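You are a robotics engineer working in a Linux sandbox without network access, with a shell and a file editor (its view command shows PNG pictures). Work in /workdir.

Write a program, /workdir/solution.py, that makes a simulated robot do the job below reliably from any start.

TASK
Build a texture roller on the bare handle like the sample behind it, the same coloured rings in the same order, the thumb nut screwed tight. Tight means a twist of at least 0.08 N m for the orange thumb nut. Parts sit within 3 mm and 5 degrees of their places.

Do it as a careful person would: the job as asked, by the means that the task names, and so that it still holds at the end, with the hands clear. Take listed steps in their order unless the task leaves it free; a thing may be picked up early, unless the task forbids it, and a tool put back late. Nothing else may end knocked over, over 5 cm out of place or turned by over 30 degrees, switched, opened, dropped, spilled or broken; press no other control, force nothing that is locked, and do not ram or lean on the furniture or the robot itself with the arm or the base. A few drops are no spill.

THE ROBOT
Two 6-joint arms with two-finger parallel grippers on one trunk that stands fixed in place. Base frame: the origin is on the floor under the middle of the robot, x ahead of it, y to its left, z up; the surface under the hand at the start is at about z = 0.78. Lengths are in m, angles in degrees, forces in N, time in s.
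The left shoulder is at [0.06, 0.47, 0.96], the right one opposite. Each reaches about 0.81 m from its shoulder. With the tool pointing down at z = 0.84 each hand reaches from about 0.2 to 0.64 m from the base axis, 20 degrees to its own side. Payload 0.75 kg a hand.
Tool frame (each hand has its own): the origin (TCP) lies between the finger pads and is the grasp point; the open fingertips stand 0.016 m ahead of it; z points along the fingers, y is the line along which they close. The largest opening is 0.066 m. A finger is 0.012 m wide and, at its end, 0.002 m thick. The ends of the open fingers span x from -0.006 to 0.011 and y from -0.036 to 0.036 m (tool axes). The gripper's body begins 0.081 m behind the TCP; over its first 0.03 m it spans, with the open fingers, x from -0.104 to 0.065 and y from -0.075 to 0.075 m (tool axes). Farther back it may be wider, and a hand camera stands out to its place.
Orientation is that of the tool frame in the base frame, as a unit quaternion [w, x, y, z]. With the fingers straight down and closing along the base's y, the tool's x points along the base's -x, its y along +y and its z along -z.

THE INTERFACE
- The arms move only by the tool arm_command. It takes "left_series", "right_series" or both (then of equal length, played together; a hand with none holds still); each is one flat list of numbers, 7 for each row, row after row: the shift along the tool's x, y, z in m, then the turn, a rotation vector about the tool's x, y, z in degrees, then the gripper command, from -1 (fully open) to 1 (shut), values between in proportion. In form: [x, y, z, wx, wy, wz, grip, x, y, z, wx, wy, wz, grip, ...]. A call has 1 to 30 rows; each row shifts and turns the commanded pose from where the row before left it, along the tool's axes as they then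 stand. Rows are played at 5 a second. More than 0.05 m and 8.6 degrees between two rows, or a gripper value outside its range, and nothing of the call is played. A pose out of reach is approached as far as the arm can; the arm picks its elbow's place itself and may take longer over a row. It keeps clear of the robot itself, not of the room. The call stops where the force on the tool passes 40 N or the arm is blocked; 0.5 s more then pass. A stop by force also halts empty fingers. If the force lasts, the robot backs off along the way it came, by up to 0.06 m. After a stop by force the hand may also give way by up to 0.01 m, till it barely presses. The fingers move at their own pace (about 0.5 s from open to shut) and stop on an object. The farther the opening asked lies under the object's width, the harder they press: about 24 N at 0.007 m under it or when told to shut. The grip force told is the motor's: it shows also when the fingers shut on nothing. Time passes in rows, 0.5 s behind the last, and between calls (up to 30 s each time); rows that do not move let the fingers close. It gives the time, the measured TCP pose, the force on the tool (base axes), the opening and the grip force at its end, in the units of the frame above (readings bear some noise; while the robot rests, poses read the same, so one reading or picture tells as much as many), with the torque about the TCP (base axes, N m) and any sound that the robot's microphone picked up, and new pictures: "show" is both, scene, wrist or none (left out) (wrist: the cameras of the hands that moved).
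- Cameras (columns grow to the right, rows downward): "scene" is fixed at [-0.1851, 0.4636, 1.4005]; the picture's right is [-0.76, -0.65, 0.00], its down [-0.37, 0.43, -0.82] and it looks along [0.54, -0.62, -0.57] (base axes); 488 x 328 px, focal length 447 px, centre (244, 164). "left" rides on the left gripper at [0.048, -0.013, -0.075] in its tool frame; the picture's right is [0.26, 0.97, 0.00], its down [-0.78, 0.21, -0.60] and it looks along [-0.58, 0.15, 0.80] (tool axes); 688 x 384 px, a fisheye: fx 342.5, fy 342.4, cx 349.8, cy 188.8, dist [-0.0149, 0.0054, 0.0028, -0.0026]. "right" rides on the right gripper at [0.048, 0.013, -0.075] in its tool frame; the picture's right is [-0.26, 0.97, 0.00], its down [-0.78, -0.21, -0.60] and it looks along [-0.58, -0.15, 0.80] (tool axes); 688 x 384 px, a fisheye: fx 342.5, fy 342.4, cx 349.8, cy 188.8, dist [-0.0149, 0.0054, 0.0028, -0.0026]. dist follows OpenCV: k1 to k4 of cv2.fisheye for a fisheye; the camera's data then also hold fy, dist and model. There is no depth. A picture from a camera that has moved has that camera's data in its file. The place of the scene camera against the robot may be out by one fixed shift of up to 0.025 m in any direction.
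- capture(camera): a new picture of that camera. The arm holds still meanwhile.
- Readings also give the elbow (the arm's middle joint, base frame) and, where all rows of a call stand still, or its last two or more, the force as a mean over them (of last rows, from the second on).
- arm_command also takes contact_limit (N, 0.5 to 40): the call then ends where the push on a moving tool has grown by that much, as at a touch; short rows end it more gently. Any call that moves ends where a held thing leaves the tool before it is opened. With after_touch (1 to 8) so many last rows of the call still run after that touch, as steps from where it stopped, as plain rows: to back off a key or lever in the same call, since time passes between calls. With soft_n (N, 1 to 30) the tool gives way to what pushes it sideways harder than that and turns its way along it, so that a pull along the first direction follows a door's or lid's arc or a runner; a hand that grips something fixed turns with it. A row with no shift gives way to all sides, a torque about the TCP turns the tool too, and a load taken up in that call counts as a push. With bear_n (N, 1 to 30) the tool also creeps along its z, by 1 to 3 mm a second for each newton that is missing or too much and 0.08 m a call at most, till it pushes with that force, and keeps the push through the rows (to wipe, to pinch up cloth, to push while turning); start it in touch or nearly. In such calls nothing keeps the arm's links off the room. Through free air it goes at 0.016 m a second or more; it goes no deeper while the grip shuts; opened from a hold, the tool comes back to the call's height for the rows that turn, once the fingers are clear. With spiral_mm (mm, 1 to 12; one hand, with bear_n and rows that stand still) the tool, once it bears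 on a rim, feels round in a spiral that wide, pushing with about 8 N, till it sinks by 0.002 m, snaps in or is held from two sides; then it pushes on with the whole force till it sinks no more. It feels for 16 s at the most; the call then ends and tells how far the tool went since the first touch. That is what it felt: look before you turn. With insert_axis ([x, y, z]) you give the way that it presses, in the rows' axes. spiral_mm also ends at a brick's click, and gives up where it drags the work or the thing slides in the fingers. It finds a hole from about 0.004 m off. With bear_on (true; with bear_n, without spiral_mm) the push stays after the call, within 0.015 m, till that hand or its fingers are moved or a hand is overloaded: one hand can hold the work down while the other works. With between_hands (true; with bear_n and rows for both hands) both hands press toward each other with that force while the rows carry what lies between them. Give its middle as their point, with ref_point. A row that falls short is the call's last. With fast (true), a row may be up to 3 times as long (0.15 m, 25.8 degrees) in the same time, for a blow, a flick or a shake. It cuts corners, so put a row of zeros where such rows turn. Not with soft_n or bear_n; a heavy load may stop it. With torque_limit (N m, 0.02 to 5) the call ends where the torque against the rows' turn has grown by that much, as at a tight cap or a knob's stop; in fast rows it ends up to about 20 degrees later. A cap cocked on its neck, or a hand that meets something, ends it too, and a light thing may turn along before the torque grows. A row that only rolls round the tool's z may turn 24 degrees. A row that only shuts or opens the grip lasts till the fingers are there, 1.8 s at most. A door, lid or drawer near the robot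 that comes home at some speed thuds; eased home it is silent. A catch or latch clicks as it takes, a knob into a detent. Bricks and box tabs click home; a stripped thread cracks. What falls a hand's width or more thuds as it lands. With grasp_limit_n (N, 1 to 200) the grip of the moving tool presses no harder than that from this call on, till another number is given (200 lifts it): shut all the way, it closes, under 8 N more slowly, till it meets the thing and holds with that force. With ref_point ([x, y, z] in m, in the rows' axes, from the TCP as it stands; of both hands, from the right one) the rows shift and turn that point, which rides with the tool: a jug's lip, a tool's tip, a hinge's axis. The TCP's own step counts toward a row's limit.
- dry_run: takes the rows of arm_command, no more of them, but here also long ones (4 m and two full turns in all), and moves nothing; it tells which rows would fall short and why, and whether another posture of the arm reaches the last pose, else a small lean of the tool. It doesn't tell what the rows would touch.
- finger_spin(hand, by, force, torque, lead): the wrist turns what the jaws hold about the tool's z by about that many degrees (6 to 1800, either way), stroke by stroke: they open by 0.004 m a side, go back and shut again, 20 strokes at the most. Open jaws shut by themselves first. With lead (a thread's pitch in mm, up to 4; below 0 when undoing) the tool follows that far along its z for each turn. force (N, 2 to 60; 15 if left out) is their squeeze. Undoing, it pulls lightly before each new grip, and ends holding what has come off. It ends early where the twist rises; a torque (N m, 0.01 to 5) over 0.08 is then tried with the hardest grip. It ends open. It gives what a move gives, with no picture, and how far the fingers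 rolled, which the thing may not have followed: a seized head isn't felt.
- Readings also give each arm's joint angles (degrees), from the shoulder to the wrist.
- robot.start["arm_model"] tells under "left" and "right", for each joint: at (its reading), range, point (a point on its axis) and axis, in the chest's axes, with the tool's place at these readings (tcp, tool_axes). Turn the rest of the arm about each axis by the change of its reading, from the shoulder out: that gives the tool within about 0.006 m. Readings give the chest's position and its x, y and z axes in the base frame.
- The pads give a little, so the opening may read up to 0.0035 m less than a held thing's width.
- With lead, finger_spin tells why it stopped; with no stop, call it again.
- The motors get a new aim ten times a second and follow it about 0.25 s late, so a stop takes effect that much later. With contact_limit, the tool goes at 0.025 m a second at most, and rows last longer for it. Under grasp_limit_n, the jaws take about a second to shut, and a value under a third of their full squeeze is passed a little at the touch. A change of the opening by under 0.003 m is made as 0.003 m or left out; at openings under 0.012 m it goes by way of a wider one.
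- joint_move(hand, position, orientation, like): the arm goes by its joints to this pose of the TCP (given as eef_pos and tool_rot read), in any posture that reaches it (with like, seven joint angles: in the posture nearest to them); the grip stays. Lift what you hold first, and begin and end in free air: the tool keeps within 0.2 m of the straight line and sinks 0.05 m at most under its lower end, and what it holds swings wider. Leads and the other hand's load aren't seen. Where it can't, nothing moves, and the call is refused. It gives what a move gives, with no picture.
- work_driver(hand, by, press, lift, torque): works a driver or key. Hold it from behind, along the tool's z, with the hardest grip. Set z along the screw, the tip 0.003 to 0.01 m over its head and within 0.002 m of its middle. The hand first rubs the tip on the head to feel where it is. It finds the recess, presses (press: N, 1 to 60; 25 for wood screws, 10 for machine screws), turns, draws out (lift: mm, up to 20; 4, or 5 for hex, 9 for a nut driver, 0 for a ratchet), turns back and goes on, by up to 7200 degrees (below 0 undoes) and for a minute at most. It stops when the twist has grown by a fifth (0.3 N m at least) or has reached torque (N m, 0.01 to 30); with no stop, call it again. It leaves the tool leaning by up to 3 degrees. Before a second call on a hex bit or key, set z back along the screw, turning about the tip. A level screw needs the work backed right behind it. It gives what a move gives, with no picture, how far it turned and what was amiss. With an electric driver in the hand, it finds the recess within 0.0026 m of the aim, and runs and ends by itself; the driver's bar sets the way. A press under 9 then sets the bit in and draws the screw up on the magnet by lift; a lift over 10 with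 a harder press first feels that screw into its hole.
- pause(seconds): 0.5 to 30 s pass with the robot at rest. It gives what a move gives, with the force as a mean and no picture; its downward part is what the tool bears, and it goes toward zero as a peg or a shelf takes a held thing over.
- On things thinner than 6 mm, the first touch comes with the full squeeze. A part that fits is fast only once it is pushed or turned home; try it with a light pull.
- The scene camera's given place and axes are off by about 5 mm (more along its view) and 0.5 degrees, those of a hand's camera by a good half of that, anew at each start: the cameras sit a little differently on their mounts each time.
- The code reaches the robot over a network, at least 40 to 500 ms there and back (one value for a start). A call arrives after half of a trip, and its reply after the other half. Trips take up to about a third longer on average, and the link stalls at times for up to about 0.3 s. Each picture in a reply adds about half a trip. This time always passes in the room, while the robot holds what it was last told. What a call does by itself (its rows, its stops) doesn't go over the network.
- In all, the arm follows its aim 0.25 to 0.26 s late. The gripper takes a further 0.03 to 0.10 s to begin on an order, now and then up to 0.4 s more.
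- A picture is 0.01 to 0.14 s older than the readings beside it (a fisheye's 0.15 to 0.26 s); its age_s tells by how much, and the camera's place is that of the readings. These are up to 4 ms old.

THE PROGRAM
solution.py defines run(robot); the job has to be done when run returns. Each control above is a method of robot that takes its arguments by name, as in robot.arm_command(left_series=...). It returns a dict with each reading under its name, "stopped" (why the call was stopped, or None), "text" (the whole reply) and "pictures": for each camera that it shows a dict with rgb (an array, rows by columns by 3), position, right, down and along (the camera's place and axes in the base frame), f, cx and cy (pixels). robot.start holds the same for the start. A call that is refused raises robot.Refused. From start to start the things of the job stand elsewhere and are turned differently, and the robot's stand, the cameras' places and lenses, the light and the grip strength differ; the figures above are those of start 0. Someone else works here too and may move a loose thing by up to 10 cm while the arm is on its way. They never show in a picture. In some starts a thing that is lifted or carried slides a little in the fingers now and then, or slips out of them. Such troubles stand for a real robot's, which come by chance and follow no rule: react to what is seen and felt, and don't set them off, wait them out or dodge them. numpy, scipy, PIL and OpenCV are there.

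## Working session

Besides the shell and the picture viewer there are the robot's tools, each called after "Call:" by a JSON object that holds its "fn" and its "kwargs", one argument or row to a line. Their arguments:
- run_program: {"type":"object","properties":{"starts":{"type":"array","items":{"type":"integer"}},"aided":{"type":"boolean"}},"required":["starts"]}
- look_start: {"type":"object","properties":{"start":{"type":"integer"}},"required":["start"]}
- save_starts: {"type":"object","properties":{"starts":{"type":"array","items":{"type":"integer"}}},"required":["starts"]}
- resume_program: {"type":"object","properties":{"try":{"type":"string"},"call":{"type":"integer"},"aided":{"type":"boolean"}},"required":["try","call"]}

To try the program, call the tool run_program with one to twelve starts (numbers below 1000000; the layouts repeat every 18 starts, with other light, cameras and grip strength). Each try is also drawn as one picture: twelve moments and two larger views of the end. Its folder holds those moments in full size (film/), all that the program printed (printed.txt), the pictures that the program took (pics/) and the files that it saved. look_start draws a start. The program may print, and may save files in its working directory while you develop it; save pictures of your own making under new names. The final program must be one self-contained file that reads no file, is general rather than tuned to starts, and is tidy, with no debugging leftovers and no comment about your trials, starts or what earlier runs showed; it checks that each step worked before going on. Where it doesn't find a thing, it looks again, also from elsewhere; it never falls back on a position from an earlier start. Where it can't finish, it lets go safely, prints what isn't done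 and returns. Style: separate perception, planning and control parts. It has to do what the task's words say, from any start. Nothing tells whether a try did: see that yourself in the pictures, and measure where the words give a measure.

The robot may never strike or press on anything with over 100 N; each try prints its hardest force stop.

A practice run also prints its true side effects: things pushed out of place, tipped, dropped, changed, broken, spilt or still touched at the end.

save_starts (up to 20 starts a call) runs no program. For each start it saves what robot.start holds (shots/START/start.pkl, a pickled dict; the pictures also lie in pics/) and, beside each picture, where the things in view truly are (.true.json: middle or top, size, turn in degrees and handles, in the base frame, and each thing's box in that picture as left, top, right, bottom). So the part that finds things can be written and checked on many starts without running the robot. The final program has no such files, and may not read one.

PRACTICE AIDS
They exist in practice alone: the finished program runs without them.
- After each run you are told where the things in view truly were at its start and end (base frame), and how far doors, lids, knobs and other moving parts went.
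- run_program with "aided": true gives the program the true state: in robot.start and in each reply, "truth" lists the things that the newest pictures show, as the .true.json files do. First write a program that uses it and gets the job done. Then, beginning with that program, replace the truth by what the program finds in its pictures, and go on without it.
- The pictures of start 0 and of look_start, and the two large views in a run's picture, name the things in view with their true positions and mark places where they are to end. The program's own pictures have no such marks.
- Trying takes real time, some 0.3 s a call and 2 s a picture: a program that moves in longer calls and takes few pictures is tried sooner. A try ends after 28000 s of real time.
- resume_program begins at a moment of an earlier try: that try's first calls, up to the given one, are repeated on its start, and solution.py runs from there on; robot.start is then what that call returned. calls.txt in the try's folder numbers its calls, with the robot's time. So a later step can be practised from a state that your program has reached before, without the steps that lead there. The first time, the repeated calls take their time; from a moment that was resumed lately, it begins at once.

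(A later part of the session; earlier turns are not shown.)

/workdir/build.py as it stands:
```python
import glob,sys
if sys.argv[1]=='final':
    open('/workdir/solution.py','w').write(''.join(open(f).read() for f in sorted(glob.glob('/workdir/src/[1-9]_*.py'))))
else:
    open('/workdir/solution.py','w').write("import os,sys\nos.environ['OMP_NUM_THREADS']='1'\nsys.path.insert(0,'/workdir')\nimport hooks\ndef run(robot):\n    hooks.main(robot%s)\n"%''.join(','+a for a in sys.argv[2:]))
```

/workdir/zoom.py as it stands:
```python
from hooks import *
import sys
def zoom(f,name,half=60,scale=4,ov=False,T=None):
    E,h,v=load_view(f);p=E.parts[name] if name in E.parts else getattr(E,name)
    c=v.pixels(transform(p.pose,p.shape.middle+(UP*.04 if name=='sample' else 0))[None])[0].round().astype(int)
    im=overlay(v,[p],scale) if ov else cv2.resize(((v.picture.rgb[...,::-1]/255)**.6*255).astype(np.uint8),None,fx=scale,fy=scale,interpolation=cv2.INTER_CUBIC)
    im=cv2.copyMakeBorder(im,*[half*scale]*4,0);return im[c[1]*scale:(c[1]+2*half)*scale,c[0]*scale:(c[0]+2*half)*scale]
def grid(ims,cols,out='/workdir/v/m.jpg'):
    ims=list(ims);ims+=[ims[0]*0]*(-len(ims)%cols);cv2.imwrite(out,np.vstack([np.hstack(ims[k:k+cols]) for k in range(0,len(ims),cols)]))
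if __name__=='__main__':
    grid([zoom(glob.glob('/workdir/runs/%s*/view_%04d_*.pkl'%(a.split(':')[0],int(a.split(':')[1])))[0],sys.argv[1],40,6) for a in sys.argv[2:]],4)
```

View /workdir/v/ends.jpg

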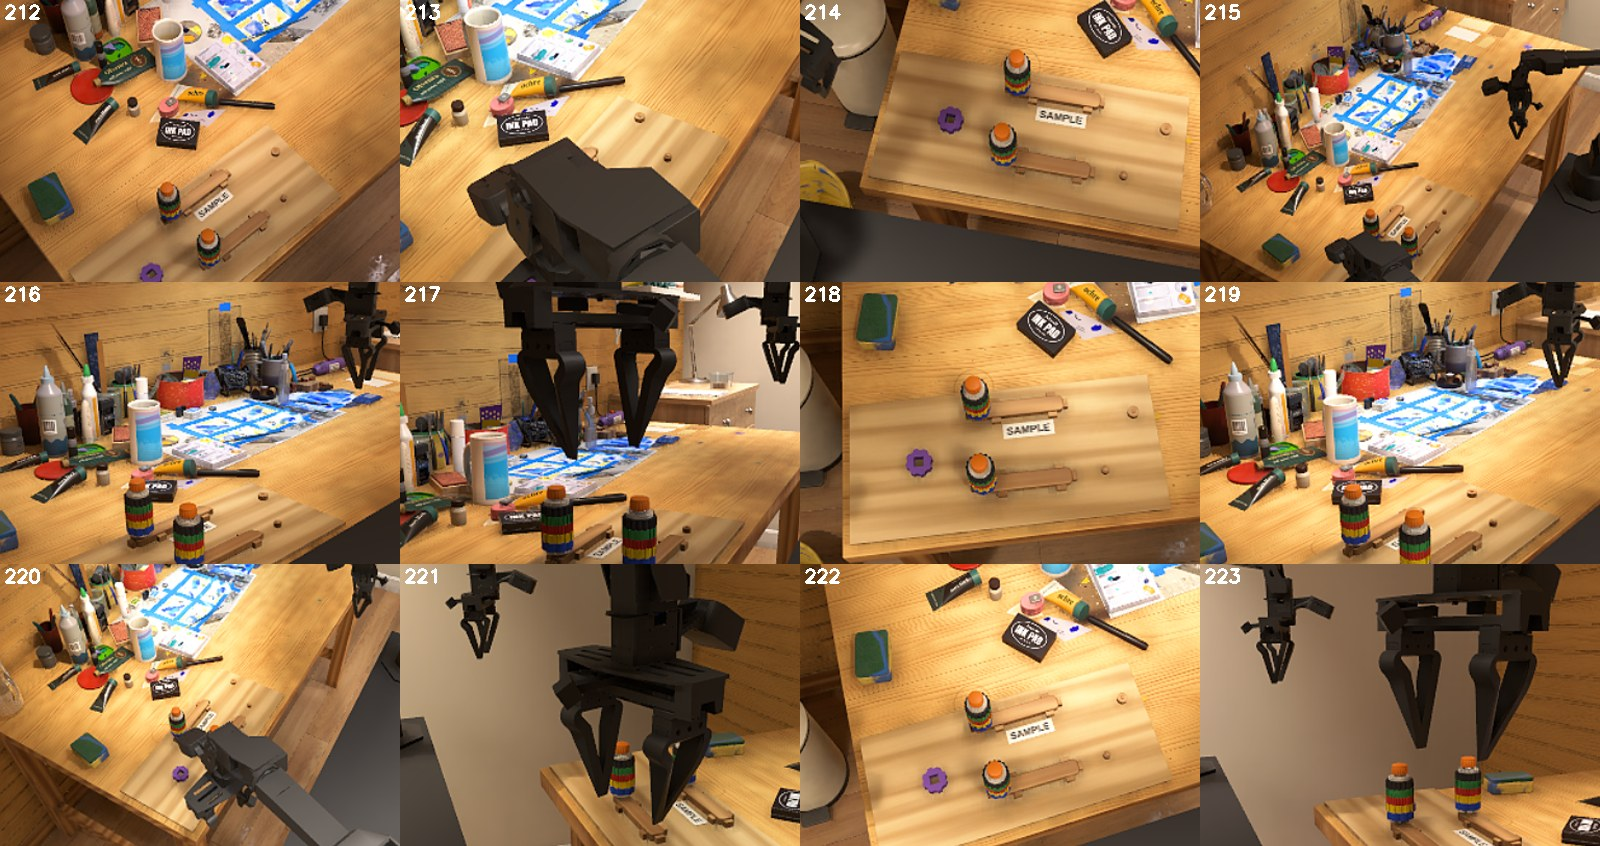

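Call:
{"fn": "run_program", "kwargs": {
  "starts": [1304,1305,1306,1307,1308,1309,1310,1311,1312,1313,1314,1315]
}}

```text
start 1304: the program ran to its end; ended at 910 s after 495 calls; force stops 0; side effects: none; picture: runs/032_start1304/film.png
truly, at the start (base frame, m): square core middle [0.267, 0.035, 0.822], turned -105.0 degrees; blue texture ring middle [0.368, 0.303, 0.795], turned -90.0 degrees; yellow texture ring middle [0.446, 0.223, 0.795], turned -90.0 degrees; red texture ring middle [0.29, 0.303, 0.795], turned -90.0 degrees; green texture ring middle [0.29, 0.223, 0.795], turned -90.0 degrees; black texture ring middle [0.446, 0.303, 0.795], turned -90.0 degrees; white end disc middle [0.418, -0.157, 0.799], turned -90.0 degrees; steel washer middle [0.323, -0.093, 0.798], turned -90.0 degrees; orange thumb nut middle [0.341, -0.175, 0.796], turned 47.0 degrees; bare roller handle middle [0.318, 0.047, 0.84], turned -90.0 degrees; roller board middle [0.368, 0.075, 0.79], turned -90.0 degrees; sample roller middle [0.446, 0.051, 0.842], turned -90.0 degrees; black marker middle [0.553, -0.198, 0.788], turned -137.0 degrees; purple texture ring middle [0.368, 0.223, 0.795], turned -90.0 degrees; black ink pad lid middle [0.593, -0.024, 0.794], turned -138.0 degrees; ochre paint tube cap middle [0.613, -0.14, 0.799], turned 118.0 degrees
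truly, at the end (base frame, m): blue texture ring middle [0.317, 0.115, 0.818], turned -149.0 degrees; yellow texture ring middle [0.317, 0.115, 0.83], turned -149.0 degrees; red texture ring middle [0.317, 0.115, 0.842], turned -149.0 degrees; green texture ring middle [0.317, 0.115, 0.854], turned -149.0 degrees; black texture ring middle [0.317, 0.115, 0.866], turned -149.0 degrees; white end disc middle [0.317, 0.115, 0.875], turned -12.0 degrees; orange thumb nut middle [0.318, 0.115, 0.888], turned 135.0 degrees; purple texture ring middle [0.368, 0.223, 0.795], turned -90.0 degrees; sample roller middle [0.445, 0.051, 0.842], turned -90.0 degrees; roller board middle [0.367, 0.075, 0.79], turned -90.0 degrees; black marker middle [0.553, -0.198, 0.788], turned -137.0 degrees; bare roller handle middle [0.317, 0.048, 0.84], turned -91.0 degrees; sponge middle [0.64, 0.285, 0.796]
Trying again, as the green has moved.
The roller is built (blue, yellow, red, green, black); the nut took a twist of 0.32 N m.

start 1305: the program ran to its end; ended at 676 s after 439 calls; force stops 0; side effects: none; picture: runs/032_start1305/film.png
truly, at the start (base frame, m): square core middle [0.288, -0.23, 0.822], turned 126.0 degrees; blue texture ring middle [0.368, 0.253, 0.795], turned -90.0 degrees; yellow texture ring middle [0.446, 0.173, 0.795], turned -90.0 degrees; red texture ring middle [0.29, 0.253, 0.795], turned -90.0 degrees; green texture ring middle [0.29, 0.173, 0.795], turned -90.0 degrees; black texture ring middle [0.446, 0.253, 0.795], turned -90.0 degrees; white end disc middle [0.418, -0.207, 0.799], turned -90.0 degrees; steel washer middle [0.323, -0.143, 0.798], turned -90.0 degrees; orange thumb nut middle [0.42, -0.305, 0.787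], turned 102.0 degrees; sample roller middle [0.446, 0.001, 0.842], turned -90.0 degrees; bare roller handle middle [0.318, -0.003, 0.84], turned -90.0 degrees; purple texture ring middle [0.368, 0.173, 0.795], turned -90.0 degrees; roller board middle [0.368, 0.025, 0.79], turned -90.0 degrees; black marker middle [0.553, -0.248, 0.788], turned -137.0 degrees; ochre paint tube cap middle [0.613, -0.19, 0.799], turned 118.0 degrees; white paper scrap middle [0.604, -0.146, 0.78], its own corners [[0.57, -0.142, 0.78], [0.578, -0.206, 0.78], [0.633, -0.13, 0.78], [0.633, -0.103, 0.78]], 100% lying open
truly, at the end (base frame, m): blue texture ring middle [0.318, 0.063, 0.818], turned -151.0 degrees; yellow texture ring middle [0.318, 0.063, 0.83], turned -61.0 degrees; red texture ring middle [0.318, 0.063, 0.842], turned -61.0 degrees; green texture ring middle [0.318, 0.063, 0.854], turned -151.0 degrees; black texture ring middle [0.318, 0.063, 0.866], turned -151.0 degrees; white end disc middle [0.318, 0.063, 0.875], turned -76.0 degrees; orange thumb nut middle [0.318, 0.064, 0.888], turned -63.0 degrees; purple texture ring middle [0.367, 0.171, 0.795], turned -90.0 degrees; black marker middle [0.553, -0.248, 0.788], turned -137.0 degrees; sample roller middle [0.445, -0.001, 0.842], turned -90.0 degrees; ochre paint tube cap middle [0.613, -0.19, 0.799], turned 118.0 degrees; roller board middle [0.367, 0.023, 0.79], turned -90.0 degrees; bare roller handle middle [0.317, -0.004, 0.84], turned -91.0 degrees; sponge middle [0.64, 0.235, 0.796]
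Trying again, as the yellow has moved.
The roller is built (blue, yellow, red, green, black); the nut took a twist of 0.31 N m.

start 1306: the program ran to its end; ended at 659 s after 404 calls; force stops 0; side effects: none; picture: runs/032_start1306/film.png
truly, at the start (base frame, m): square core middle [0.386, -0.005, 0.822], turned -65.0 degrees; blue texture ring middle [0.368, 0.203, 0.795], turned -90.0 degrees; yellow texture ring middle [0.446, 0.123, 0.795], turned -90.0 degrees; red texture ring middle [0.29, 0.203, 0.795], turned -90.0 degrees; green texture ring middle [0.29, 0.123, 0.795], turned -90.0 degrees; black texture ring middle [0.446, 0.203, 0.795], turned -90.0 degrees; white end disc middle [0.418, -0.257, 0.799], turned -90.0 degrees; steel washer middle [0.323, -0.193, 0.798], turned -90.0 degrees; orange thumb nut middle [0.341, -0.338, 0.787], turned -159.0 degrees; purple texture ring middle [0.368, 0.123, 0.795], turned -90.0 degrees; sample roller middle [0.446, -0.049, 0.842], turned -90.0 degrees; bare roller handle middle [0.318, -0.053, 0.84], turned -90.0 degrees; roller board middle [0.368, -0.025, 0.79], turned -90.0 degrees; sponge middle [0.64, 0.185, 0.796]; black ink pad lid middle [0.593, -0.124, 0.794], turned -138.0 degrees; black marker middle [0.553, -0.298, 0.788], turned -137.0 degrees
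truly, at the end (base frame, m): blue texture ring middle [0.317, 0.015, 0.818], turned -154.0 degrees; yellow texture ring middle [0.317, 0.016, 0.83], turned -154.0 degrees; red texture ring middle [0.317, 0.016, 0.842], turned -64.0 degrees; green texture ring middle [0.317, 0.016, 0.854], turned -154.0 degrees; black texture ring middle [0.317, 0.016, 0.866], turned -154.0 degrees; white end disc middle [0.316, 0.016, 0.875], turned -63.0 degrees; orange thumb nut middle [0.317, 0.016, 0.888], turned -145.0 degrees; purple texture ring middle [0.367, 0.123, 0.795], turned -91.0 degrees; black marker middle [0.553, -0.298, 0.788], turned -137.0 degrees; bare roller handle middle [0.316, -0.052, 0.84], turned -91.0 degrees; ochre paint tube cap middle [0.613, -0.24, 0.799], turned 118.0 degrees; roller board middle [0.366, -0.025, 0.79], turned -91.0 degrees; white paper scrap middle [0.604, -0.196, 0.78], its own corners [[0.57, -0.191, 0.78], [0.578, -0.256, 0.78], [0.633, -0.18, 0.78], [0.633, -0.153, 0.78]], 100% lying open; sample roller middle [0.444, -0.05, 0.842], turned -91.0 degrees
truly, parts that move: punch button slides from 0 (shut) to 4 (open) mm: -0 at the start, -0 to -0 on the way, -0 at the end
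The roller is built (blue, yellow, red, green, black); the nut took a twist of 0.36 N m.

start 1307: the program ran to its end; ended at 824 s after 516 calls; force stops 0; side effects: none; picture: runs/032_start1307/film.png
truly, at the start (base frame, m): square core middle [0.416, -0.095, 0.822], turned -98.0 degrees; blue texture ring middle [0.518, 0.353, 0.795], turned -90.0 degrees; yellow texture ring middle [0.596, 0.273, 0.795], turned -90.0 degrees; red texture ring middle [0.44, 0.353, 0.795], turned -90.0 degrees; green texture ring middle [0.44, 0.273, 0.795], turned -90.0 degrees; black texture ring middle [0.596, 0.353, 0.795], turned -90.0 degrees; white end disc middle [0.568, -0.107, 0.799], turned -90.0 degrees; steel washer middle [0.473, -0.043, 0.798], turned -90.0 degrees; orange thumb nut middle [0.465, -0.235, 0.787], turned -71.0 degrees; bare roller handle middle [0.468, 0.097, 0.84], turned -90.0 degrees; roller board middle [0.518, 0.125, 0.79], turned -90.0 degrees; purple texture ring middle [0.518, 0.273, 0.795], turned -90.0 degrees; sample roller middle [0.596, 0.101, 0.842], turned -90.0 degrees; black marker middle [0.703, -0.148, 0.788], turned -137.0 degrees; black ink pad lid middle [0.743, 0.026, 0.794], turned -138.0 degrees; black ink pad middle [0.743, 0.026, 0.787], turned -138.0 degrees
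truly, at the end (base frame, m): blue texture ring middle [0.466, 0.165, 0.818], turned -121.0 degrees; yellow texture ring middle [0.466, 0.165, 0.83], turned -121.0 degrees; red texture ring middle [0.466, 0.165, 0.842], turned -121.0 degrees; green texture ring middle [0.466, 0.165, 0.854], turned -121.0 degrees; black texture ring middle [0.466, 0.165, 0.866], turned -121.0 degrees; white end disc middle [0.467, 0.165, 0.875], turned -105.0 degrees; orange thumb nut middle [0.467, 0.165, 0.888], turned 76.0 degrees; bare roller handle middle [0.466, 0.098, 0.84], turned -91.0 degrees; roller board middle [0.516, 0.124, 0.79], turned -90.0 degrees; sample roller middle [0.594, 0.1, 0.842], turned -90.0 degrees
Trying again, as the core is no longer where it was.
The roller is built (blue, yellow, red, green, black); the nut took a twist of 0.50 N m.

start 1308: the program ran to its end; ended at 866 s after 473 calls; force stops 0; side effects: none; picture: runs/032_start1308/film.png
truly, at the start (base frame, m): square core middle [0.392, -0.309, 0.793], turned -88.0 degrees; blue texture ring middle [0.468, 0.253, 0.795], turned -90.0 degrees; yellow texture ring middle [0.546, 0.173, 0.795], turned -90.0 degrees; red texture ring middle [0.39, 0.253, 0.795], turned -90.0 degrees; green texture ring middle [0.39, 0.173, 0.795], turned -90.0 degrees; black texture ring middle [0.546, 0.253, 0.795], turned -90.0 degrees; white end disc middle [0.518, -0.207, 0.799], turned -90.0 degrees; steel washer middle [0.423, -0.143, 0.798], turned -90.0 degrees; orange thumb nut middle [0.423, -0.207, 0.796], turned -90.0 degrees; bare roller handle middle [0.418, -0.003, 0.84], turned -90.0 degrees; purple texture ring middle [0.468, 0.173, 0.795], turned -90.0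 degrees; roller board middle [0.468, 0.025, 0.79], turned -90.0 degrees; sample roller middle [0.546, 0.001, 0.842], turned -90.0 degrees; black marker middle [0.653, -0.248, 0.788], turned -137.0 degrees
truly, at the end (base frame, m): blue texture ring middle [0.417, 0.063, 0.818], turned 178.0 degrees; yellow texture ring middle [0.417, 0.064, 0.83], turned -92.0 degrees; red texture ring middle [0.417, 0.064, 0.842], turned 178.0 degrees; green texture ring middle [0.417, 0.064, 0.854], turned -92.0 degrees; black texture ring middle [0.417, 0.063, 0.866], turned 178.0 degrees; white end disc middle [0.417, 0.064, 0.875], turned 179.0 degrees; orange thumb nut middle [0.417, 0.064, 0.888], turned 75.0 degrees; purple texture ring middle [0.467, 0.171, 0.795], turned -90.0 degrees
The roller is built (blue, yellow, red, green, black); the nut took a twist of 0.33 N m.

start 1309: the program ran to its end; ended at 834 s after 523 calls; force stops 0; side effects: none; picture: runs/032_start1309/film.png
truly, at the start (base frame, m): square core middle [0.353, -0.067, 0.822], turned 92.0 degrees; blue texture ring middle [0.468, 0.303, 0.795], turned -90.0 degrees; yellow texture ring middle [0.546, 0.223, 0.795], turned -90.0 degrees; red texture ring middle [0.39, 0.303, 0.795], turned -90.0 degrees; green texture ring middle [0.39, 0.223, 0.795], turned -90.0 degrees; black texture ring middle [0.546, 0.303, 0.795], turned -90.0 degrees; white end disc middle [0.518, -0.157, 0.799], turned -90.0 degrees; steel washer middle [0.423, -0.093, 0.798], turned -90.0 degrees; orange thumb nut middle [0.527, -0.227, 0.787], turned 23.0 degrees; purple texture ring middle [0.468, 0.223, 0.795], turned -90.0 degrees; bare roller handle middle [0.418, 0.047,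 0.84], turned -90.0 degrees; sample roller middle [0.546, 0.051, 0.842], turned -90.0 degrees; roller board middle [0.468, 0.075, 0.79], turned -90.0 degrees; black marker middle [0.653, -0.198, 0.788], turned -137.0 degrees; black ink pad lid middle [0.693, -0.024, 0.794], turned -138.0 degrees; white paper scrap middle [0.704, -0.096, 0.78], its own corners [[0.67, -0.092, 0.78], [0.678, -0.156, 0.78], [0.733, -0.08, 0.78], [0.733, -0.053, 0.78]], 100% lying open
truly, at the end (base frame, m): blue texture ring middle [0.417, 0.114, 0.818], turned -138.0 degrees; yellow texture ring middle [0.416, 0.114, 0.83], turned -138.0 degrees; red texture ring middle [0.417, 0.114, 0.842], turned -138.0 degrees; green texture ring middle [0.417, 0.114, 0.854], turned -138.0 degrees; black texture ring middle [0.417, 0.114, 0.866], turned -138.0 degrees; white end disc middle [0.417, 0.114, 0.875], turned -149.0 degrees; orange thumb nut middle [0.417, 0.114, 0.888], turned 128.0 degrees; purple texture ring middle [0.467, 0.222, 0.795], turned -90.0 degrees; bare roller handle middle [0.416, 0.047, 0.84], turned -90.0 degrees; roller board middle [0.467, 0.074, 0.79], turned -90.0 degrees; sample roller middle [0.545, 0.05, 0.842], turned -90.0 degrees
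The roller is built (blue, yellow, red, green, black); the nut took a twist of 0.28 N m.

start 1310: the program ran to its end; ended at 862 s after 479 calls; force stops 0; side effects: none; picture: runs/032_start1310/film.png
truly, at the start (base frame, m): square core middle [0.524, 0.003, 0.822], turned -127.0 degrees; blue texture ring middle [0.518, 0.253, 0.795], turned -90.0 degrees; yellow texture ring middle [0.596, 0.173, 0.795], turned -90.0 degrees; red texture ring middle [0.44, 0.253, 0.795], turned -90.0 degrees; green texture ring middle [0.44, 0.173, 0.795], turned -90.0 degrees; black texture ring middle [0.596, 0.253, 0.795], turned -90.0 degrees; white end disc middle [0.568, -0.207, 0.799], turned -90.0 degrees; steel washer middle [0.473, -0.143, 0.798], turned -90.0 degrees; orange thumb nut middle [0.484, -0.244, 0.796], turned -126.0 degrees; purple texture ring middle [0.518, 0.173, 0.795], turned -90.0 degrees; bare roller handle middle [0.468, -0.003, 0.84], turned -90.0 degrees; roller board middle [0.518, 0.025, 0.79], turned -90.0 degrees; sample roller middle [0.596, 0.001, 0.842], turned -90.0 degrees
truly, at the end (base frame, m): blue texture ring middle [0.466, 0.065, 0.818], turned -140.0 degrees; yellow texture ring middle [0.466, 0.065, 0.83], turned -140.0 degrees; red texture ring middle [0.466, 0.065, 0.842], turned -140.0 degrees; green texture ring middle [0.466, 0.065, 0.854], turned -140.0 degrees; black texture ring middle [0.466, 0.065, 0.866], turned -140.0 degrees; white end disc middle [0.466, 0.065, 0.875], turned -104.0 degrees; orange thumb nut middle [0.467, 0.065, 0.888], turned 158.0 degrees; purple texture ring middle [0.517, 0.172, 0.795], turned -91.0 degrees
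Trying again, as the left hand is held up.
The roller is built (blue, yellow, red, green, black); the nut took a twist of 0.25 N m.

start 1311: the program ran to its end; ended at 910 s after 532 calls; force stops 0; side effects: none; picture: runs/032_start1311/film.png
truly, at the start (base frame, m): square core middle [0.552, -0.083, 0.822], turned 142.0 degrees; blue texture ring middle [0.468, 0.303, 0.795], turned -90.0 degrees; yellow texture ring middle [0.546, 0.223, 0.795], turned -90.0 degrees; red texture ring middle [0.39, 0.303, 0.795], turned -90.0 degrees; green texture ring middle [0.39, 0.223, 0.795], turned -90.0 degrees; black texture ring middle [0.546, 0.303, 0.795], turned -90.0 degrees; white end disc middle [0.518, -0.157, 0.799], turned -90.0 degrees; steel washer middle [0.423, -0.093, 0.798], turned -90.0 degrees; orange thumb nut middle [0.423, -0.157, 0.796], turned -90.0 degrees; bare roller handle middle [0.418, 0.047, 0.84], turned -90.0 degrees; roller board middle [0.468, 0.075, 0.79], turned -90.0 degrees; purple texture ring middle [0.468, 0.223, 0.795], turned -90.0 degrees; sample roller middle [0.546, 0.051, 0.842], turned -90.0 degrees; black marker middle [0.653, -0.198, 0.788], turned -137.0 degrees; ochre paint tube cap middle [0.713, -0.14, 0.799], turned 118.0 degrees; black ink pad lid middle [0.693, -0.024, 0.794], turned -138.0 degrees
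truly, at the end (base frame, m): blue texture ring middle [0.416, 0.115, 0.818], turned -153.0 degrees; yellow texture ring middle [0.416, 0.114, 0.83], turned -154.0 degrees; red texture ring middle [0.416, 0.114, 0.842], turned -153.0 degrees; green texture ring middle [0.416, 0.114, 0.854], turned -153.0 degrees; black texture ring middle [0.416, 0.114, 0.866], turned -153.0 degrees; white end disc middle [0.417, 0.115, 0.875], turned -150.0 degrees; orange thumb nut middle [0.417, 0.115, 0.888], turned -136.0 degrees; purple texture ring middle [0.467, 0.222, 0.795], turned -90.0 degrees; bare roller handle middle [0.416, 0.047, 0.84], turned -90.0 degrees; roller board middle [0.467, 0.074, 0.79], turned -90.0 degrees; sample roller middle [0.545, 0.05, 0.842], turned -90.0 degrees
The roller is built (blue, yellow, red, green, black); the nut took a twist of 0.27 N m.

start 1312: the program ran to its end; ended at 869 s after 468 calls; force stops 0; side effects: none; picture: runs/032_start1312/film.png
truly, at the start (base frame, m): square core middle [0.253, -0.143, 0.822], turned 116.0 degrees; blue texture ring middle [0.368, 0.303, 0.795], turned -90.0 degrees; yellow texture ring middle [0.446, 0.223, 0.795], turned -90.0 degrees; red texture ring middle [0.29, 0.303, 0.795], turned -90.0 degrees; green texture ring middle [0.29, 0.223, 0.795], turned -90.0 degrees; black texture ring middle [0.446, 0.303, 0.795], turned -90.0 degrees; white end disc middle [0.418, -0.157, 0.799], turned -90.0 degrees; steel washer middle [0.323, -0.093, 0.798], turned -90.0 degrees; orange thumb nut middle [0.394, -0.221, 0.787], turned -51.0 degrees; sample roller middle [0.446, 0.051, 0.842], turned -90.0 degrees; purple texture ring middle [0.368, 0.223, 0.795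], turned -90.0 degrees; bare roller handle middle [0.318, 0.047, 0.84], turned -90.0 degrees; roller board middle [0.368, 0.075, 0.79], turned -90.0 degrees; black marker middle [0.553, -0.198, 0.788], turned -137.0 degrees; ochre paint tube cap middle [0.613, -0.14, 0.799], turned 118.0 degrees; white paper scrap middle [0.604, -0.096, 0.78], its own corners [[0.57, -0.092, 0.78], [0.578, -0.156, 0.78], [0.633, -0.08, 0.78], [0.633, -0.053, 0.78]], 100% lying open
truly, at the end (base frame, m): blue texture ring middle [0.318, 0.116, 0.818], turned -152.0 degrees; yellow texture ring middle [0.318, 0.116, 0.83], turned -152.0 degrees; red texture ring middle [0.318, 0.116, 0.842], turned -152.0 degrees; green texture ring middle [0.318, 0.116, 0.854], turned -62.0 degrees; black texture ring middle [0.318, 0.116, 0.866], turned -152.0 degrees; white end disc middle [0.318, 0.116, 0.875], turned 110.0 degrees; orange thumb nut middle [0.318, 0.116, 0.888], turned 128.0 degrees; purple texture ring middle [0.368, 0.223, 0.795], turned -90.0 degrees; sample roller middle [0.445, 0.051, 0.842], turned -90.0 degrees; roller board middle [0.367, 0.075, 0.79], turned -90.0 degrees; bare roller handle middle [0.317, 0.048, 0.84], turned -90.0 degrees; black marker middle [0.553, -0.198, 0.788], turned -137.0 degrees; sponge middle [0.64, 0.285, 0.796]
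Trying again, as the green is no longer where it was.
The roller is built (blue, yellow, red, green, black); the nut took a twist of 0.31 N m.

start 1313: the program ran to its end; ended at 735 s after 446 calls; force stops 0; side effects: none; picture: runs/032_start1313/film.png
truly, at the start (base frame, m): square core middle [0.487, -0.005, 0.822], turned -91.0 degrees; blue texture ring middle [0.468, 0.203, 0.795], turned -90.0 degrees; yellow texture ring middle [0.546, 0.123, 0.795], turned -90.0 degrees; red texture ring middle [0.39, 0.203, 0.795], turned -90.0 degrees; green texture ring middle [0.39, 0.123, 0.795], turned -90.0 degrees; black texture ring middle [0.546, 0.203, 0.795], turned -90.0 degrees; white end disc middle [0.518, -0.257, 0.799], turned -90.0 degrees; steel washer middle [0.423, -0.193, 0.798], turned -90.0 degrees; orange thumb nut middle [0.496, -0.345, 0.787], turned -7.0 degrees; purple texture ring middle [0.468, 0.123, 0.795], turned -90.0 degrees; bare roller handle middle [0.418, -0.053, 0.84], turned -90.0 degrees; roller board middle [0.468, -0.025, 0.79], turned -90.0 degrees; sample roller middle [0.546, -0.049, 0.842], turned -90.0 degrees
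truly, at the end (base frame, m): blue texture ring middle [0.415, 0.014, 0.818], turned -151.0 degrees; yellow texture ring middle [0.416, 0.014, 0.83], turned -61.0 degrees; red texture ring middle [0.416, 0.014, 0.842], turned -61.0 degrees; green texture ring middle [0.415, 0.014, 0.854], turned -151.0 degrees; black texture ring middle [0.415, 0.014, 0.866], turned -152.0 degrees; white end disc middle [0.416, 0.014, 0.875], turned -89.0 degrees; orange thumb nut middle [0.416, 0.014, 0.888], turned 66.0 degrees; purple texture ring middle [0.467, 0.121, 0.795], turned -91.0 degrees; bare roller handle middle [0.415, -0.054, 0.84], turned -91.0 degrees; black marker middle [0.653, -0.298, 0.788], turned -137.0 degrees
Trying again, as the red has moved.
The roller is built (blue, yellow, red, green, black); the nut took a twist of 0.35 N m.

start 1314: the program ran to its end; ended at 638 s after 431 calls; force stops 0; side effects: none; picture: runs/032_start1314/film.png
truly, at the start (base frame, m): square core middle [0.266, -0.146, 0.822], turned -45.0 degrees; blue texture ring middle [0.368, 0.203, 0.795], turned -90.0 degrees; yellow texture ring middle [0.446, 0.123, 0.795], turned -90.0 degrees; red texture ring middle [0.29, 0.203, 0.795], turned -90.0 degrees; green texture ring middle [0.29, 0.123, 0.795], turned -90.0 degrees; black texture ring middle [0.446, 0.203, 0.795], turned -90.0 degrees; white end disc middle [0.418, -0.257, 0.799], turned -90.0 degrees; steel washer middle [0.323, -0.193, 0.798], turned -90.0 degrees; orange thumb nut middle [0.349, -0.396, 0.787], turned -26.0 degrees; sample roller middle [0.446, -0.049, 0.842], turned -90.0 degrees; purple texture ring middle [0.368, 0.123, 0.795], turned -90.0 degrees; bare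 roller handle middle [0.318, -0.053, 0.84], turned -90.0 degrees; roller board middle [0.368, -0.025, 0.79], turned -90.0 degrees; black marker middle [0.553, -0.298, 0.788], turned -137.0 degrees; ochre paint tube cap middle [0.613, -0.24, 0.799], turned 118.0 degrees; white paper scrap middle [0.604, -0.196, 0.78], its own corners [[0.57, -0.191, 0.78], [0.578, -0.256, 0.78], [0.633, -0.18, 0.78], [0.633, -0.153, 0.78]], 100% lying open
truly, at the end (base frame, m): blue texture ring middle [0.317, 0.015, 0.818], turned -122.0 degrees; yellow texture ring middle [0.318, 0.015, 0.83], turned -121.0 degrees; red texture ring middle [0.318, 0.015, 0.842], turned -31.0 degrees; green texture ring middle [0.318, 0.015, 0.854], turned -121.0 degrees; black texture ring middle [0.318, 0.015, 0.866], turned -121.0 degrees; white end disc middle [0.318, 0.015, 0.875], turned -56.0 degrees; orange thumb nut middle [0.317, 0.015, 0.888], turned 18.0 degrees; purple texture ring middle [0.368, 0.123, 0.795], turned -90.0 degrees; black marker middle [0.553, -0.298, 0.788], turned -137.0 degrees; bare roller handle middle [0.317, -0.053, 0.84], turned -91.0 degrees; ochre paint tube cap middle [0.613, -0.24, 0.799], turned 118.0 degrees; roller board middle [0.367, -0.026, 0.79], turned -90.0 degrees; white paper scrap middle [0.604, -0.196, 0.78], its own corners [[0.57, -0.191, 0.78], [0.578, -0.256, 0.78], [0.633, -0.18, 0.78], [0.633, -0.153, 0.78]], 100% lying open; sample roller middle [0.445, -0.05, 0.842], turned -90.0 degrees; paint palette middle [0.675, -0.353, 0.788], turned -89.0 degrees
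The roller is built (blue, yellow, red, green, black); the nut took a twist of 0.44 N m.

start 1315: the program ran to its end; ended at 931 s after 537 calls; force stops 0; side effects: none; picture: runs/032_start1315/film.png
truly, at the start (base frame, m): square core middle [0.371, -0.285, 0.813], turned -157.0 degrees; blue texture ring middle [0.418, 0.303, 0.795], turned -90.0 degrees; yellow texture ring middle [0.496, 0.223, 0.795], turned -90.0 degrees; red texture ring middle [0.34, 0.303, 0.795], turned -90.0 degrees; green texture ring middle [0.34, 0.223, 0.795], turned -90.0 degrees; black texture ring middle [0.496, 0.303, 0.795], turned -90.0 degrees; white end disc middle [0.468, -0.157, 0.799], turned -90.0 degrees; steel washer middle [0.373, -0.093, 0.798], turned -90.0 degrees; orange thumb nut middle [0.378, -0.191, 0.796], turned 69.0 degrees; bare roller handle middle [0.368, 0.047, 0.84], turned -90.0 degrees; sample roller middle [0.496, 0.051, 0.842], turned -90.0 degrees; roller board middle [0.418, 0.075, 0.79], turned -90.0 degrees; purple texture ring middle [0.418, 0.223, 0.795], turned -90.0 degrees; black marker middle [0.603, -0.198, 0.788], turned -137.0 degrees; black ink pad lid middle [0.643, -0.024, 0.794], turned -138.0 degrees; black ink pad middle [0.643, -0.024, 0.787], turned -138.0 degrees
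truly, at the end (base frame, m): blue texture ring middle [0.368, 0.115, 0.818], turned -137.0 degrees; yellow texture ring middle [0.368, 0.115, 0.83], turned -137.0 degrees; red texture ring middle [0.368, 0.115, 0.842], turned -137.0 degrees; green texture ring middle [0.368, 0.115, 0.854], turned -137.0 degrees; black texture ring middle [0.368, 0.115, 0.866], turned -137.0 degrees; white end disc middle [0.367, 0.115, 0.875], turned 178.0 degrees; orange thumb nut middle [0.367, 0.115, 0.888], turned -30.0 degrees; purple texture ring middle [0.418, 0.223, 0.795], turned -90.0 degrees; sample roller middle [0.495, 0.05, 0.842], turned -90.0 degrees; bare roller handle middle [0.367, 0.047, 0.84], turned -91.0 degrees; roller board middle [0.417, 0.074, 0.79], turned -90.0 degrees; black marker middle [0.603, -0.198, 0.788], turned -137.0 degrees
Trying again, as the nut has not gone over the axle.
The roller is built (blue, yellow, red, green, black); the nut took a twist of 0.25 N m.
```

```bash
cd /workdir && cmp solution.py final_v4.py && python build.py dev "drop='core green disc nut'" "share=(0,.6)"
```

```text
(no output)
```

Call:
{"fn": "run_program", "kwargs": {
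  "starts": [94,95,96,97],
  "aided": true
}}

```text
start 94: the program ran to its end; ended at 971 s after 639 calls; force stops 0; side effects: none; picture: runs/033_start94/film.png
truly, at the start (base frame, m): square core middle [0.419, -0.22, 0.813], turned -89.0 degrees; blue texture ring middle [0.518, 0.303, 0.795], turned -90.0 degrees; yellow texture ring middle [0.596, 0.223, 0.795], turned -90.0 degrees; red texture ring middle [0.44, 0.303, 0.795], turned -90.0 degrees; green texture ring middle [0.44, 0.223, 0.795], turned -90.0 degrees; black texture ring middle [0.596, 0.303, 0.795], turned -90.0 degrees; white end disc middle [0.568, -0.157, 0.799], turned -90.0 degrees; steel washer middle [0.473, -0.093, 0.798], turned -90.0 degrees; orange thumb nut middle [0.485, -0.267, 0.787], turned -38.0 degrees; bare roller handle middle [0.468, 0.047, 0.84], turned -90.0 degrees; roller board middle [0.518, 0.075, 0.79], turned -90.0 degrees; purple texture ring middle [0.518, 0.223, 0.795], turned -90.0 degrees; sample roller middle [0.596, 0.051, 0.842], turned -90.0 degrees
truly, at the end (base frame, m): blue texture ring middle [0.466, 0.114, 0.818], turned -140.0 degrees; yellow texture ring middle [0.466, 0.114, 0.83], turned -140.0 degrees; red texture ring middle [0.466, 0.114, 0.842], turned -140.0 degrees; green texture ring middle [0.466, 0.114, 0.854], turned -140.0 degrees; black texture ring middle [0.466, 0.114, 0.866], turned -50.0 degrees; white end disc middle [0.466, 0.113, 0.875], turned -46.0 degrees; orange thumb nut middle [0.466, 0.114, 0.888], turned -103.0 degrees; purple texture ring middle [0.517, 0.221, 0.795], turned -91.0 degrees; bare roller handle middle [0.465, 0.046, 0.84], turned -91.0 degrees; roller board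 middle [0.515, 0.073, 0.79], turned -91.0 degrees
26 Trying again, as practice drop.
26 The core has slipped out of the fingers.
218 Trying again, as practice drop.
218 The green has slipped out of the fingers.
312 Trying again, as practice drop.
312 The disc has slipped out of the fingers.
432 Trying again, as practice drop.
432 The nut has slipped out of the fingers.
499 Trying again, as the left hand is held up.
636 The roller is built (blue, yellow, red, green, black); the nut took a twist of 0.24 N m.
639 end cpu 114

start 95: the program ran to its end; ended at 1246 s after 844 calls; force stops 0; side effects: none; picture: runs/033_start95/film.png
truly, at the start (base frame, m): square core middle [0.555, -0.304, 0.813], turned -44.0 degrees; blue texture ring middle [0.518, 0.253, 0.795], turned -90.0 degrees; yellow texture ring middle [0.596, 0.173, 0.795], turned -90.0 degrees; red texture ring middle [0.44, 0.253, 0.795], turned -90.0 degrees; green texture ring middle [0.44, 0.173, 0.795], turned -90.0 degrees; black texture ring middle [0.596, 0.253, 0.795], turned -90.0 degrees; white end disc middle [0.568, -0.207, 0.799], turned -90.0 degrees; steel washer middle [0.473, -0.143, 0.798], turned -90.0 degrees; orange thumb nut middle [0.424, -0.33, 0.787], turned -137.0 degrees; bare roller handle middle [0.468, -0.003, 0.84], turned -90.0 degrees; purple texture ring middle [0.518, 0.173, 0.795], turned -90.0 degrees; roller board middle [0.518, 0.025, 0.79], turned -90.0 degrees; sample roller middle [0.596, 0.001, 0.842], turned -90.0 degrees; black marker middle [0.703, -0.248, 0.788], turned -137.0 degrees; ochre paint tube cap middle [0.763, -0.19, 0.799], turned 118.0 degrees; white paper scrap middle [0.754, -0.146, 0.78], its own corners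 [[0.72, -0.142, 0.78], [0.728, -0.206, 0.78], [0.783, -0.13, 0.78], [0.783, -0.103, 0.78]], 100% lying open
truly, at the end (base frame, m): blue texture ring middle [0.467, 0.065, 0.818], turned -139.0 degrees; yellow texture ring middle [0.467, 0.064, 0.83], turned -139.0 degrees; red texture ring middle [0.467, 0.064, 0.842], turned -50.0 degrees; green texture ring middle [0.466, 0.064, 0.854], turned -139.0 degrees; black texture ring middle [0.466, 0.064, 0.866], turned -139.0 degrees; white end disc middle [0.467, 0.064, 0.875], turned -119.0 degrees; orange thumb nut middle [0.424, 0.263, 0.796], turned 90.0 degrees; purple texture ring middle [0.517, 0.172, 0.795], turned -91.0 degrees
26 Trying again, as practice drop.
26 The core has slipped out of the fingers.
192 Trying again, as practice drop.
192 The green has slipped out of the fingers.
281 Trying again, as practice drop.
281 The disc has slipped out of the fingers.
390 Trying again, as practice drop.
390 The nut has slipped out of the fingers.
425 Trying again, as the right hand is held up.
442 Trying again, as the right hand is held up.
460 Trying again, as the right hand is held up.
501 Trying again, as the left hand is held up.
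529 Trying again, as the left hand is held up.
549 Trying again, as the left hand is held up.
590 Trying again, as the left hand is held up.
608 Trying again, as the left hand is held up.
623 Trying again, as the left hand is held up.
665 Trying again, as the left hand is held up.
683 Trying again, as the left hand is held up.
703 Trying again, as the left hand is held up.
748 Trying again, as the left hand is held up.
769 Trying again, as the left hand is held up.
786 Trying again, as the left hand is held up.
828 Trying again, as the left hand is held up.
828 Giving up, as the nut does not go on. Not done: put on the nut, tighten the nut.
844 end cpu 143

start 96: the program ran to its end; ended at 1072 s after 564 calls; force stops 0; side effects: none; picture: runs/033_start96/film.png
truly, at the start (base frame, m): square core middle [0.342, -0.246, 0.822], turned -39.0 degrees; blue texture ring middle [0.368, 0.203, 0.795], turned -90.0 degrees; yellow texture ring middle [0.446, 0.123, 0.795], turned -90.0 degrees; red texture ring middle [0.29, 0.203, 0.795], turned -90.0 degrees; green texture ring middle [0.29, 0.123, 0.795], turned -90.0 degrees; black texture ring middle [0.446, 0.203, 0.795], turned -90.0 degrees; white end disc middle [0.418, -0.257, 0.799], turned -90.0 degrees; steel washer middle [0.323, -0.193, 0.798], turned -90.0 degrees; orange thumb nut middle [0.375, -0.324, 0.787], turned -23.0 degrees; sample roller middle [0.446, -0.049, 0.842], turned -90.0 degrees; bare roller handle middle [0.318, -0.053, 0.84], turned -90.0 degrees; roller board middle [0.368, -0.025, 0.79], turned -90.0 degrees; purple texture ring middle [0.368, 0.123, 0.795], turned -90.0 degrees; black ink pad lid middle [0.593, -0.124, 0.794], turned -138.0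 degrees; black ink pad middle [0.593, -0.124, 0.787], turned -138.0 degrees; sponge middle [0.64, 0.185, 0.796]
truly, at the end (base frame, m): square core middle [0.318, 0.015, 0.84], turned 85.0 degrees; blue texture ring middle [0.318, 0.015, 0.818], turned 175.0 degrees; yellow texture ring middle [0.318, 0.015, 0.83], turned 175.0 degrees; red texture ring middle [0.318, 0.015, 0.842], turned -95.0 degrees; green texture ring middle [0.318, 0.015, 0.854], turned -95.0 degrees; black texture ring middle [0.318, 0.015, 0.866], turned 175.0 degrees; white end disc middle [0.318, 0.016, 0.875], turned -132.0 degrees; orange thumb nut middle [0.317, 0.016, 0.888], turned -68.0 degrees; purple texture ring middle [0.368, 0.123, 0.795], turned -90.0 degrees; black marker middle [0.553, -0.298, 0.788], turned -137.0 degrees; bare roller handle middle [0.317, -0.052, 0.84], turned -91.0 degrees; ochre paint tube cap middle [0.613, -0.24, 0.799], turned 118.0 degrees; roller board middle [0.367, -0.025, 0.79], turned -90.0 degrees; white paper scrap middle [0.604, -0.196, 0.78], its own corners [[0.57, -0.191, 0.78], [0.578, -0.256, 0.78], [0.633, -0.18, 0.78], [0.633, -0.153, 0.78]], 100% lying open
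26 Trying again, as practice drop.
26 The core has slipped out of the fingers.
53 Trying again, as the core has moved.
223 Trying again, as practice drop.
223 The green has slipped out of the fingers.
346 Trying again, as practice drop.
346 The disc has slipped out of the fingers.
421 Trying again, as practice drop.
421 The nut has slipped out of the fingers.
561 The roller is built (blue, yellow, red, green, black); the nut took a twist of 0.34 N m.
564 end cpu 217

start 97: the program ran to its end; ended at 284 s after 91 calls; force stops 0; side effects: none; picture: runs/033_start97/film.png
truly, at the start (base frame, m): square core middle [0.363, -0.2, 0.822], turned 52.0 degrees; blue texture ring middle [0.468, 0.253, 0.795], turned -90.0 degrees; yellow texture ring middle [0.546, 0.173, 0.795], turned -90.0 degrees; red texture ring middle [0.39, 0.253, 0.795], turned -90.0 degrees; green texture ring middle [0.39, 0.173, 0.795], turned -90.0 degrees; black texture ring middle [0.546, 0.253, 0.795], turned -90.0 degrees; white end disc middle [0.518, -0.207, 0.799], turned -90.0 degrees; steel washer middle [0.423, -0.143, 0.798], turned -90.0 degrees; orange thumb nut middle [0.546, -0.275, 0.787], turned 27.0 degrees; bare roller handle middle [0.418, -0.003, 0.84], turned -90.0 degrees; purple texture ring middle [0.468, 0.173, 0.795], turned -90.0 degrees; roller board middle [0.468, 0.025, 0.79], turned -90.0 degrees; sample roller middle [0.546, 0.001, 0.842], turned -90.0 degrees; black marker middle [0.653, -0.248, 0.788], turned -137.0 degrees; ochre paint tube cap middle [0.713, -0.19, 0.799], turned 118.0 degrees; white paper scrap middle [0.704, -0.146, 0.78], its own corners [[0.67, -0.141, 0.78], [0.678, -0.206, 0.78], [0.733, -0.13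, 0.78], [0.733, -0.103, 0.78]], 100% lying open
truly, at the end (base frame, m): square core middle [0.142, -0.087, 0.059], turned 157.0 degrees; blue texture ring middle [0.468, 0.253, 0.795], turned -90.0 degrees; yellow texture ring middle [0.546, 0.173, 0.795], turned -90.0 degrees; red texture ring middle [0.39, 0.253, 0.795], turned -90.0 degrees; green texture ring middle [0.39, 0.173, 0.795], turned -90.0 degrees; black texture ring middle [0.546, 0.253, 0.795], turned -90.0 degrees; white end disc middle [0.518, -0.207, 0.799], turned -90.0 degrees; steel washer middle [0.423, -0.143, 0.798], turned -90.0 degrees; orange thumb nut middle [0.546, -0.275, 0.787], turned 27.0 degrees; purple texture ring middle [0.468, 0.173, 0.795], turned -90.0 degrees
truly, parts that move: punch button slides from 0 (shut) to 4 (open) mm: -0 at the start, -0 to -0 on the way, -0 at the end
27 Trying again, as practice drop.
27 The core has slipped out of the fingers.
90 Giving up, as the core is nowhere in sight. Not done: put on the core, put on the rings, put on the disc, put on the washer, put on the nut, tighten the nut.
91 end cpu 119
```

```bash
cd /workdir && python build.py final && cmp solution.py final_v4.py && echo restored
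```

```text
restored
```

```bash
cd /workdir && ./lg 033_start95 384 412 | cut -c1-170; cat show.py; V=1 HALF=70 python show.py nut 033_start95:383 033_start95:398 033_start95:400 033_start95:407 033_start96:430 2>&1 | tail -3; ls runs/033_start95/view_03[89]* runs/033_start95/view_04[01]*
```

```text
386 settled 2 [0.7 0.5 0.6] q[13 23 115 26 42 -104]
387 shut 24.1
387 set_down nut [-96 24 0] yaw-60 lean0
387 travel right [416 59 834] yaw31 lean20
388 PRINT DROP nut[right] [-93.6 -317.3] z138.9 yaw-5 tilt2.5 inhand[6.2 -0 19.4]
389 TEXT heard: thud
390 shut 0.0
390 PRINT Trying again, as practice drop.
390 PRINT The nut has slipped out of the fingers.
391 search nut
391 travel right [395 -282 973] yaw0 lean0
394 find True nut[board] [-127.4 -334.4] z-8.9 yaw0 tilt0.1 b0.90 TRUE [-130 -332] z[-9 5] yaw6.0 tilt180
394 confirm nut 0.8
394 travel right [367 -320 964] yaw35 lean0
396 watch True nut[board] [-127.5 -333.2] z-8.9 yaw0 tilt0.1 b0.81 fix0.65 TRUE [-130 -332] z[-9 5] yaw6.0 tilt180
396 pick nut
396 hold 8.8 right [404 -301 795] yaw-13 lean30 -> 6.4 handle [0 0 98] yaw-90 lean0 tool [460 68 903] yaw-103 lean30
397 travel right [404 -301 840] yaw-13 lean30
399 watch True nut[board] [-127.8 -332.2] z-8.3 yaw1 tilt0.2 b0.86 fix0.83 TRUE [-130 -332] z[-9 5] yaw6.0 tilt180
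399 hold 8.9 right [404 -300 796] yaw-13 lean30 -> 6.5 handle [0 0 98] yaw-90 lean0 tool [460 68 903] yaw-103 lean30
401 watch True nut[board] [-127.7 -330.6] z-8.1 yaw1 tilt0.1 b0.87 fix0.85 TRUE [-130 -332] z[-9 5] yaw6.0 tilt180
401 settled 0 [0.5 -0.2 3.5] q[19 34 93 11 80 23]
405 settled 3 [-1 0.1 0.2] q[19 37 93 11 78 23]
406 shut 24.4
406 travel right [461 68 927] yaw-103 lean30
409 watch True nut[right] [-47.8 37.7] z128.4 yaw-91 tilt2.1 axle[2.3 -2.4] inhand[0.4 0.3 18.2] b0.84 fix0.61 TRUE [-48 38] z[122 137] yaw-86.0 tilt177
"""show.py part run:call ... : picture and overlay after a watch"""
from zoom import *
import sys,os
g=lambda a:glob.glob('/workdir/runs/%s*/view_%04d_*.pkl'%(a.split(':')[0],int(a.split(':')[1])))[0]
A=[];B=[];half=int(os.environ.get('HALF',50));s=max(1,150//half)
for a in sys.argv[2:]:
    E,h,v=load_view(g(a));p=E.parts[sys.argv[1]];c=v.pixels(transform(p.pose,p.shape.middle)[None])[0].round().astype(int);old=Guess(p.shape,p.parent,p.relative,E.IN_HAND)
    f=E.belief
    def bel(v,p):
        r=f(v,p);print('   ',est(p),'b%.2f'%r,'like',v.colour_likeness(p),'n',[len(o) for o in v.outlines([p])]);return r
    if os.environ.get('V'): E.belief=bel
    E.take_stock=lambda v:None
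    ok=E.watch(h,p);print(a,ok,est(p),tr(p.name))
    if not ok: p.adopt(old)
    im=cv2.resize(((v.picture.rgb[...,::-1]/255)**.7*255).astype(np.uint8),None,fx=s,fy=s,interpolation=cv2.INTER_CUBIC)
    cut=lambda im:cv2.copyMakeBorder(im,*[half*s]*4,0)[c[1]*s:(c[1]+2*half)*s,c[0]*s:(c[0]+2*half)*s].copy()
    A.append(cut(im))
    for o in v.outlines([p]):
        for q in o.project()[0]: cv2.circle(im,tuple(((q+.5)*s).astype(int)),1,(0,0,255),-1)
    B.append(cut(im))
grid(A+B,len(A)) if len(A)>2 else grid(A+B,2*len(A))
    g=lambda a:glob.glob('/workdir/runs/%s*/view_%04d_*.pkl'%(a.split(':')[0],int(a.split(':')[1])))[0]
               ~~~~~~~~~~~~~~~~~~~~~~~~~~~~~~~~~~~~~~~~~~~~~~~~~~~~~~~~~~~~~~~~~~~~~~~~~~~~~~~~~~~~~^^^
IndexError: list index out of range
runs/033_start95/view_0381_right.pkl
runs/033_start95/view_0383_right.pkl
runs/033_start95/view_0394_right.pkl
runs/033_start95/view_0396_right.pkl
runs/033_start95/view_0399_right.pkl
runs/033_start95/view_0401_right.pkl
runs/033_start95/view_0409_right.pkl
runs/033_start95/view_0414_right.pkl
```

```bash
cd /workdir && HALF=50 python show.py nut 033_start95:383 033_start95:396 033_start95:399 033_start95:401 033_start95:409 2>&1 | tail -5; cp v/m.jpg v/m1.jpg; ls runs/027_start86/view_05[456]* runs/027_start86/view_06[23]*; HALF=50 python show.py nut 027_start86:531 027_start86:541 027_start86:544 027_start86:546 027_start86:639 2>&1 | tail -5
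```

```text
033_start95:383 True nut[board] [ -90.9 -354.9] z-9.1 yaw-0 tilt0.1 TRUE(old) [ -92. -354.] z[-9.  5.] yaw-137.0 tilt0
033_start95:396 True nut[board] [-127.5 -333.2] z-8.9 yaw0 tilt0.1 TRUE(old) [-130. -332.] z[-9.  5.] yaw6.0 tilt180
033_start95:399 True nut[board] [-127.8 -332.2] z-8.3 yaw1 tilt0.2 TRUE(old) [-130. -332.] z[-9.  5.] yaw6.0 tilt180
033_start95:401 True nut[board] [-127.7 -330.6] z-8.1 yaw1 tilt0.1 TRUE(old) [-130. -332.] z[-9.  5.] yaw6.0 tilt180
033_start95:409 True nut[right] [-47.8  37.7] z128.4 yaw-91 tilt2.1 axle[ 2.3 -2.4] inhand[ 0.4  0.3 18.2] TRUE(old) [-48.  38.] z[122. 137.] yaw-86.0 tilt177
runs/027_start86/view_0541_left.pkl
runs/027_start86/view_0544_left.pkl
runs/027_start86/view_0546_left.pkl
runs/027_start86/view_0548_left.pkl
runs/027_start86/view_0551_left.pkl
runs/027_start86/view_0553_left.pkl
runs/027_start86/view_0556_left.pkl
runs/027_start86/view_0559_left.pkl
runs/027_start86/view_0561_left.pkl
runs/027_start86/view_0563_left.pkl
runs/027_start86/view_0567_right.pkl
runs/027_start86/view_0620_left.pkl
runs/027_start86/view_0622_left.pkl
runs/027_start86/view_0625_left.pkl
runs/027_start86/view_0627_left.pkl
runs/027_start86/view_0639_left.pkl
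027_start86:531 True nut[board] [60.5 81.6] z12.6 yaw-31 tilt87.9 TRUE(old) [60. 82.] z[-5. 31.] yaw52.0 tilt90
027_start86:541 True nut[board] [60.7 81.5] z12.2 yaw-36 tilt93.1 TRUE(old) [60. 82.] z[-5. 31.] yaw52.0 tilt90
027_start86:544 True nut[board] [60.9 81.8] z12.7 yaw50 tilt90.0 TRUE(old) [60. 82.] z[-5. 31.] yaw52.0 tilt90
027_start86:546 True nut[board] [61.4 81.5] z12.2 yaw162 tilt88.6 TRUE(old) [60. 82.] z[-5. 31.] yaw52.0 tilt90
027_start86:639 True nut[left] [-50.2  38.3] z128.6 yaw-134 tilt1.0 axle[-0.9 -1.1] inhand[-2.5 -0.1 14.1] TRUE(old) [-51.  38.] z[128. 142.] yaw166.0 tilt0
```

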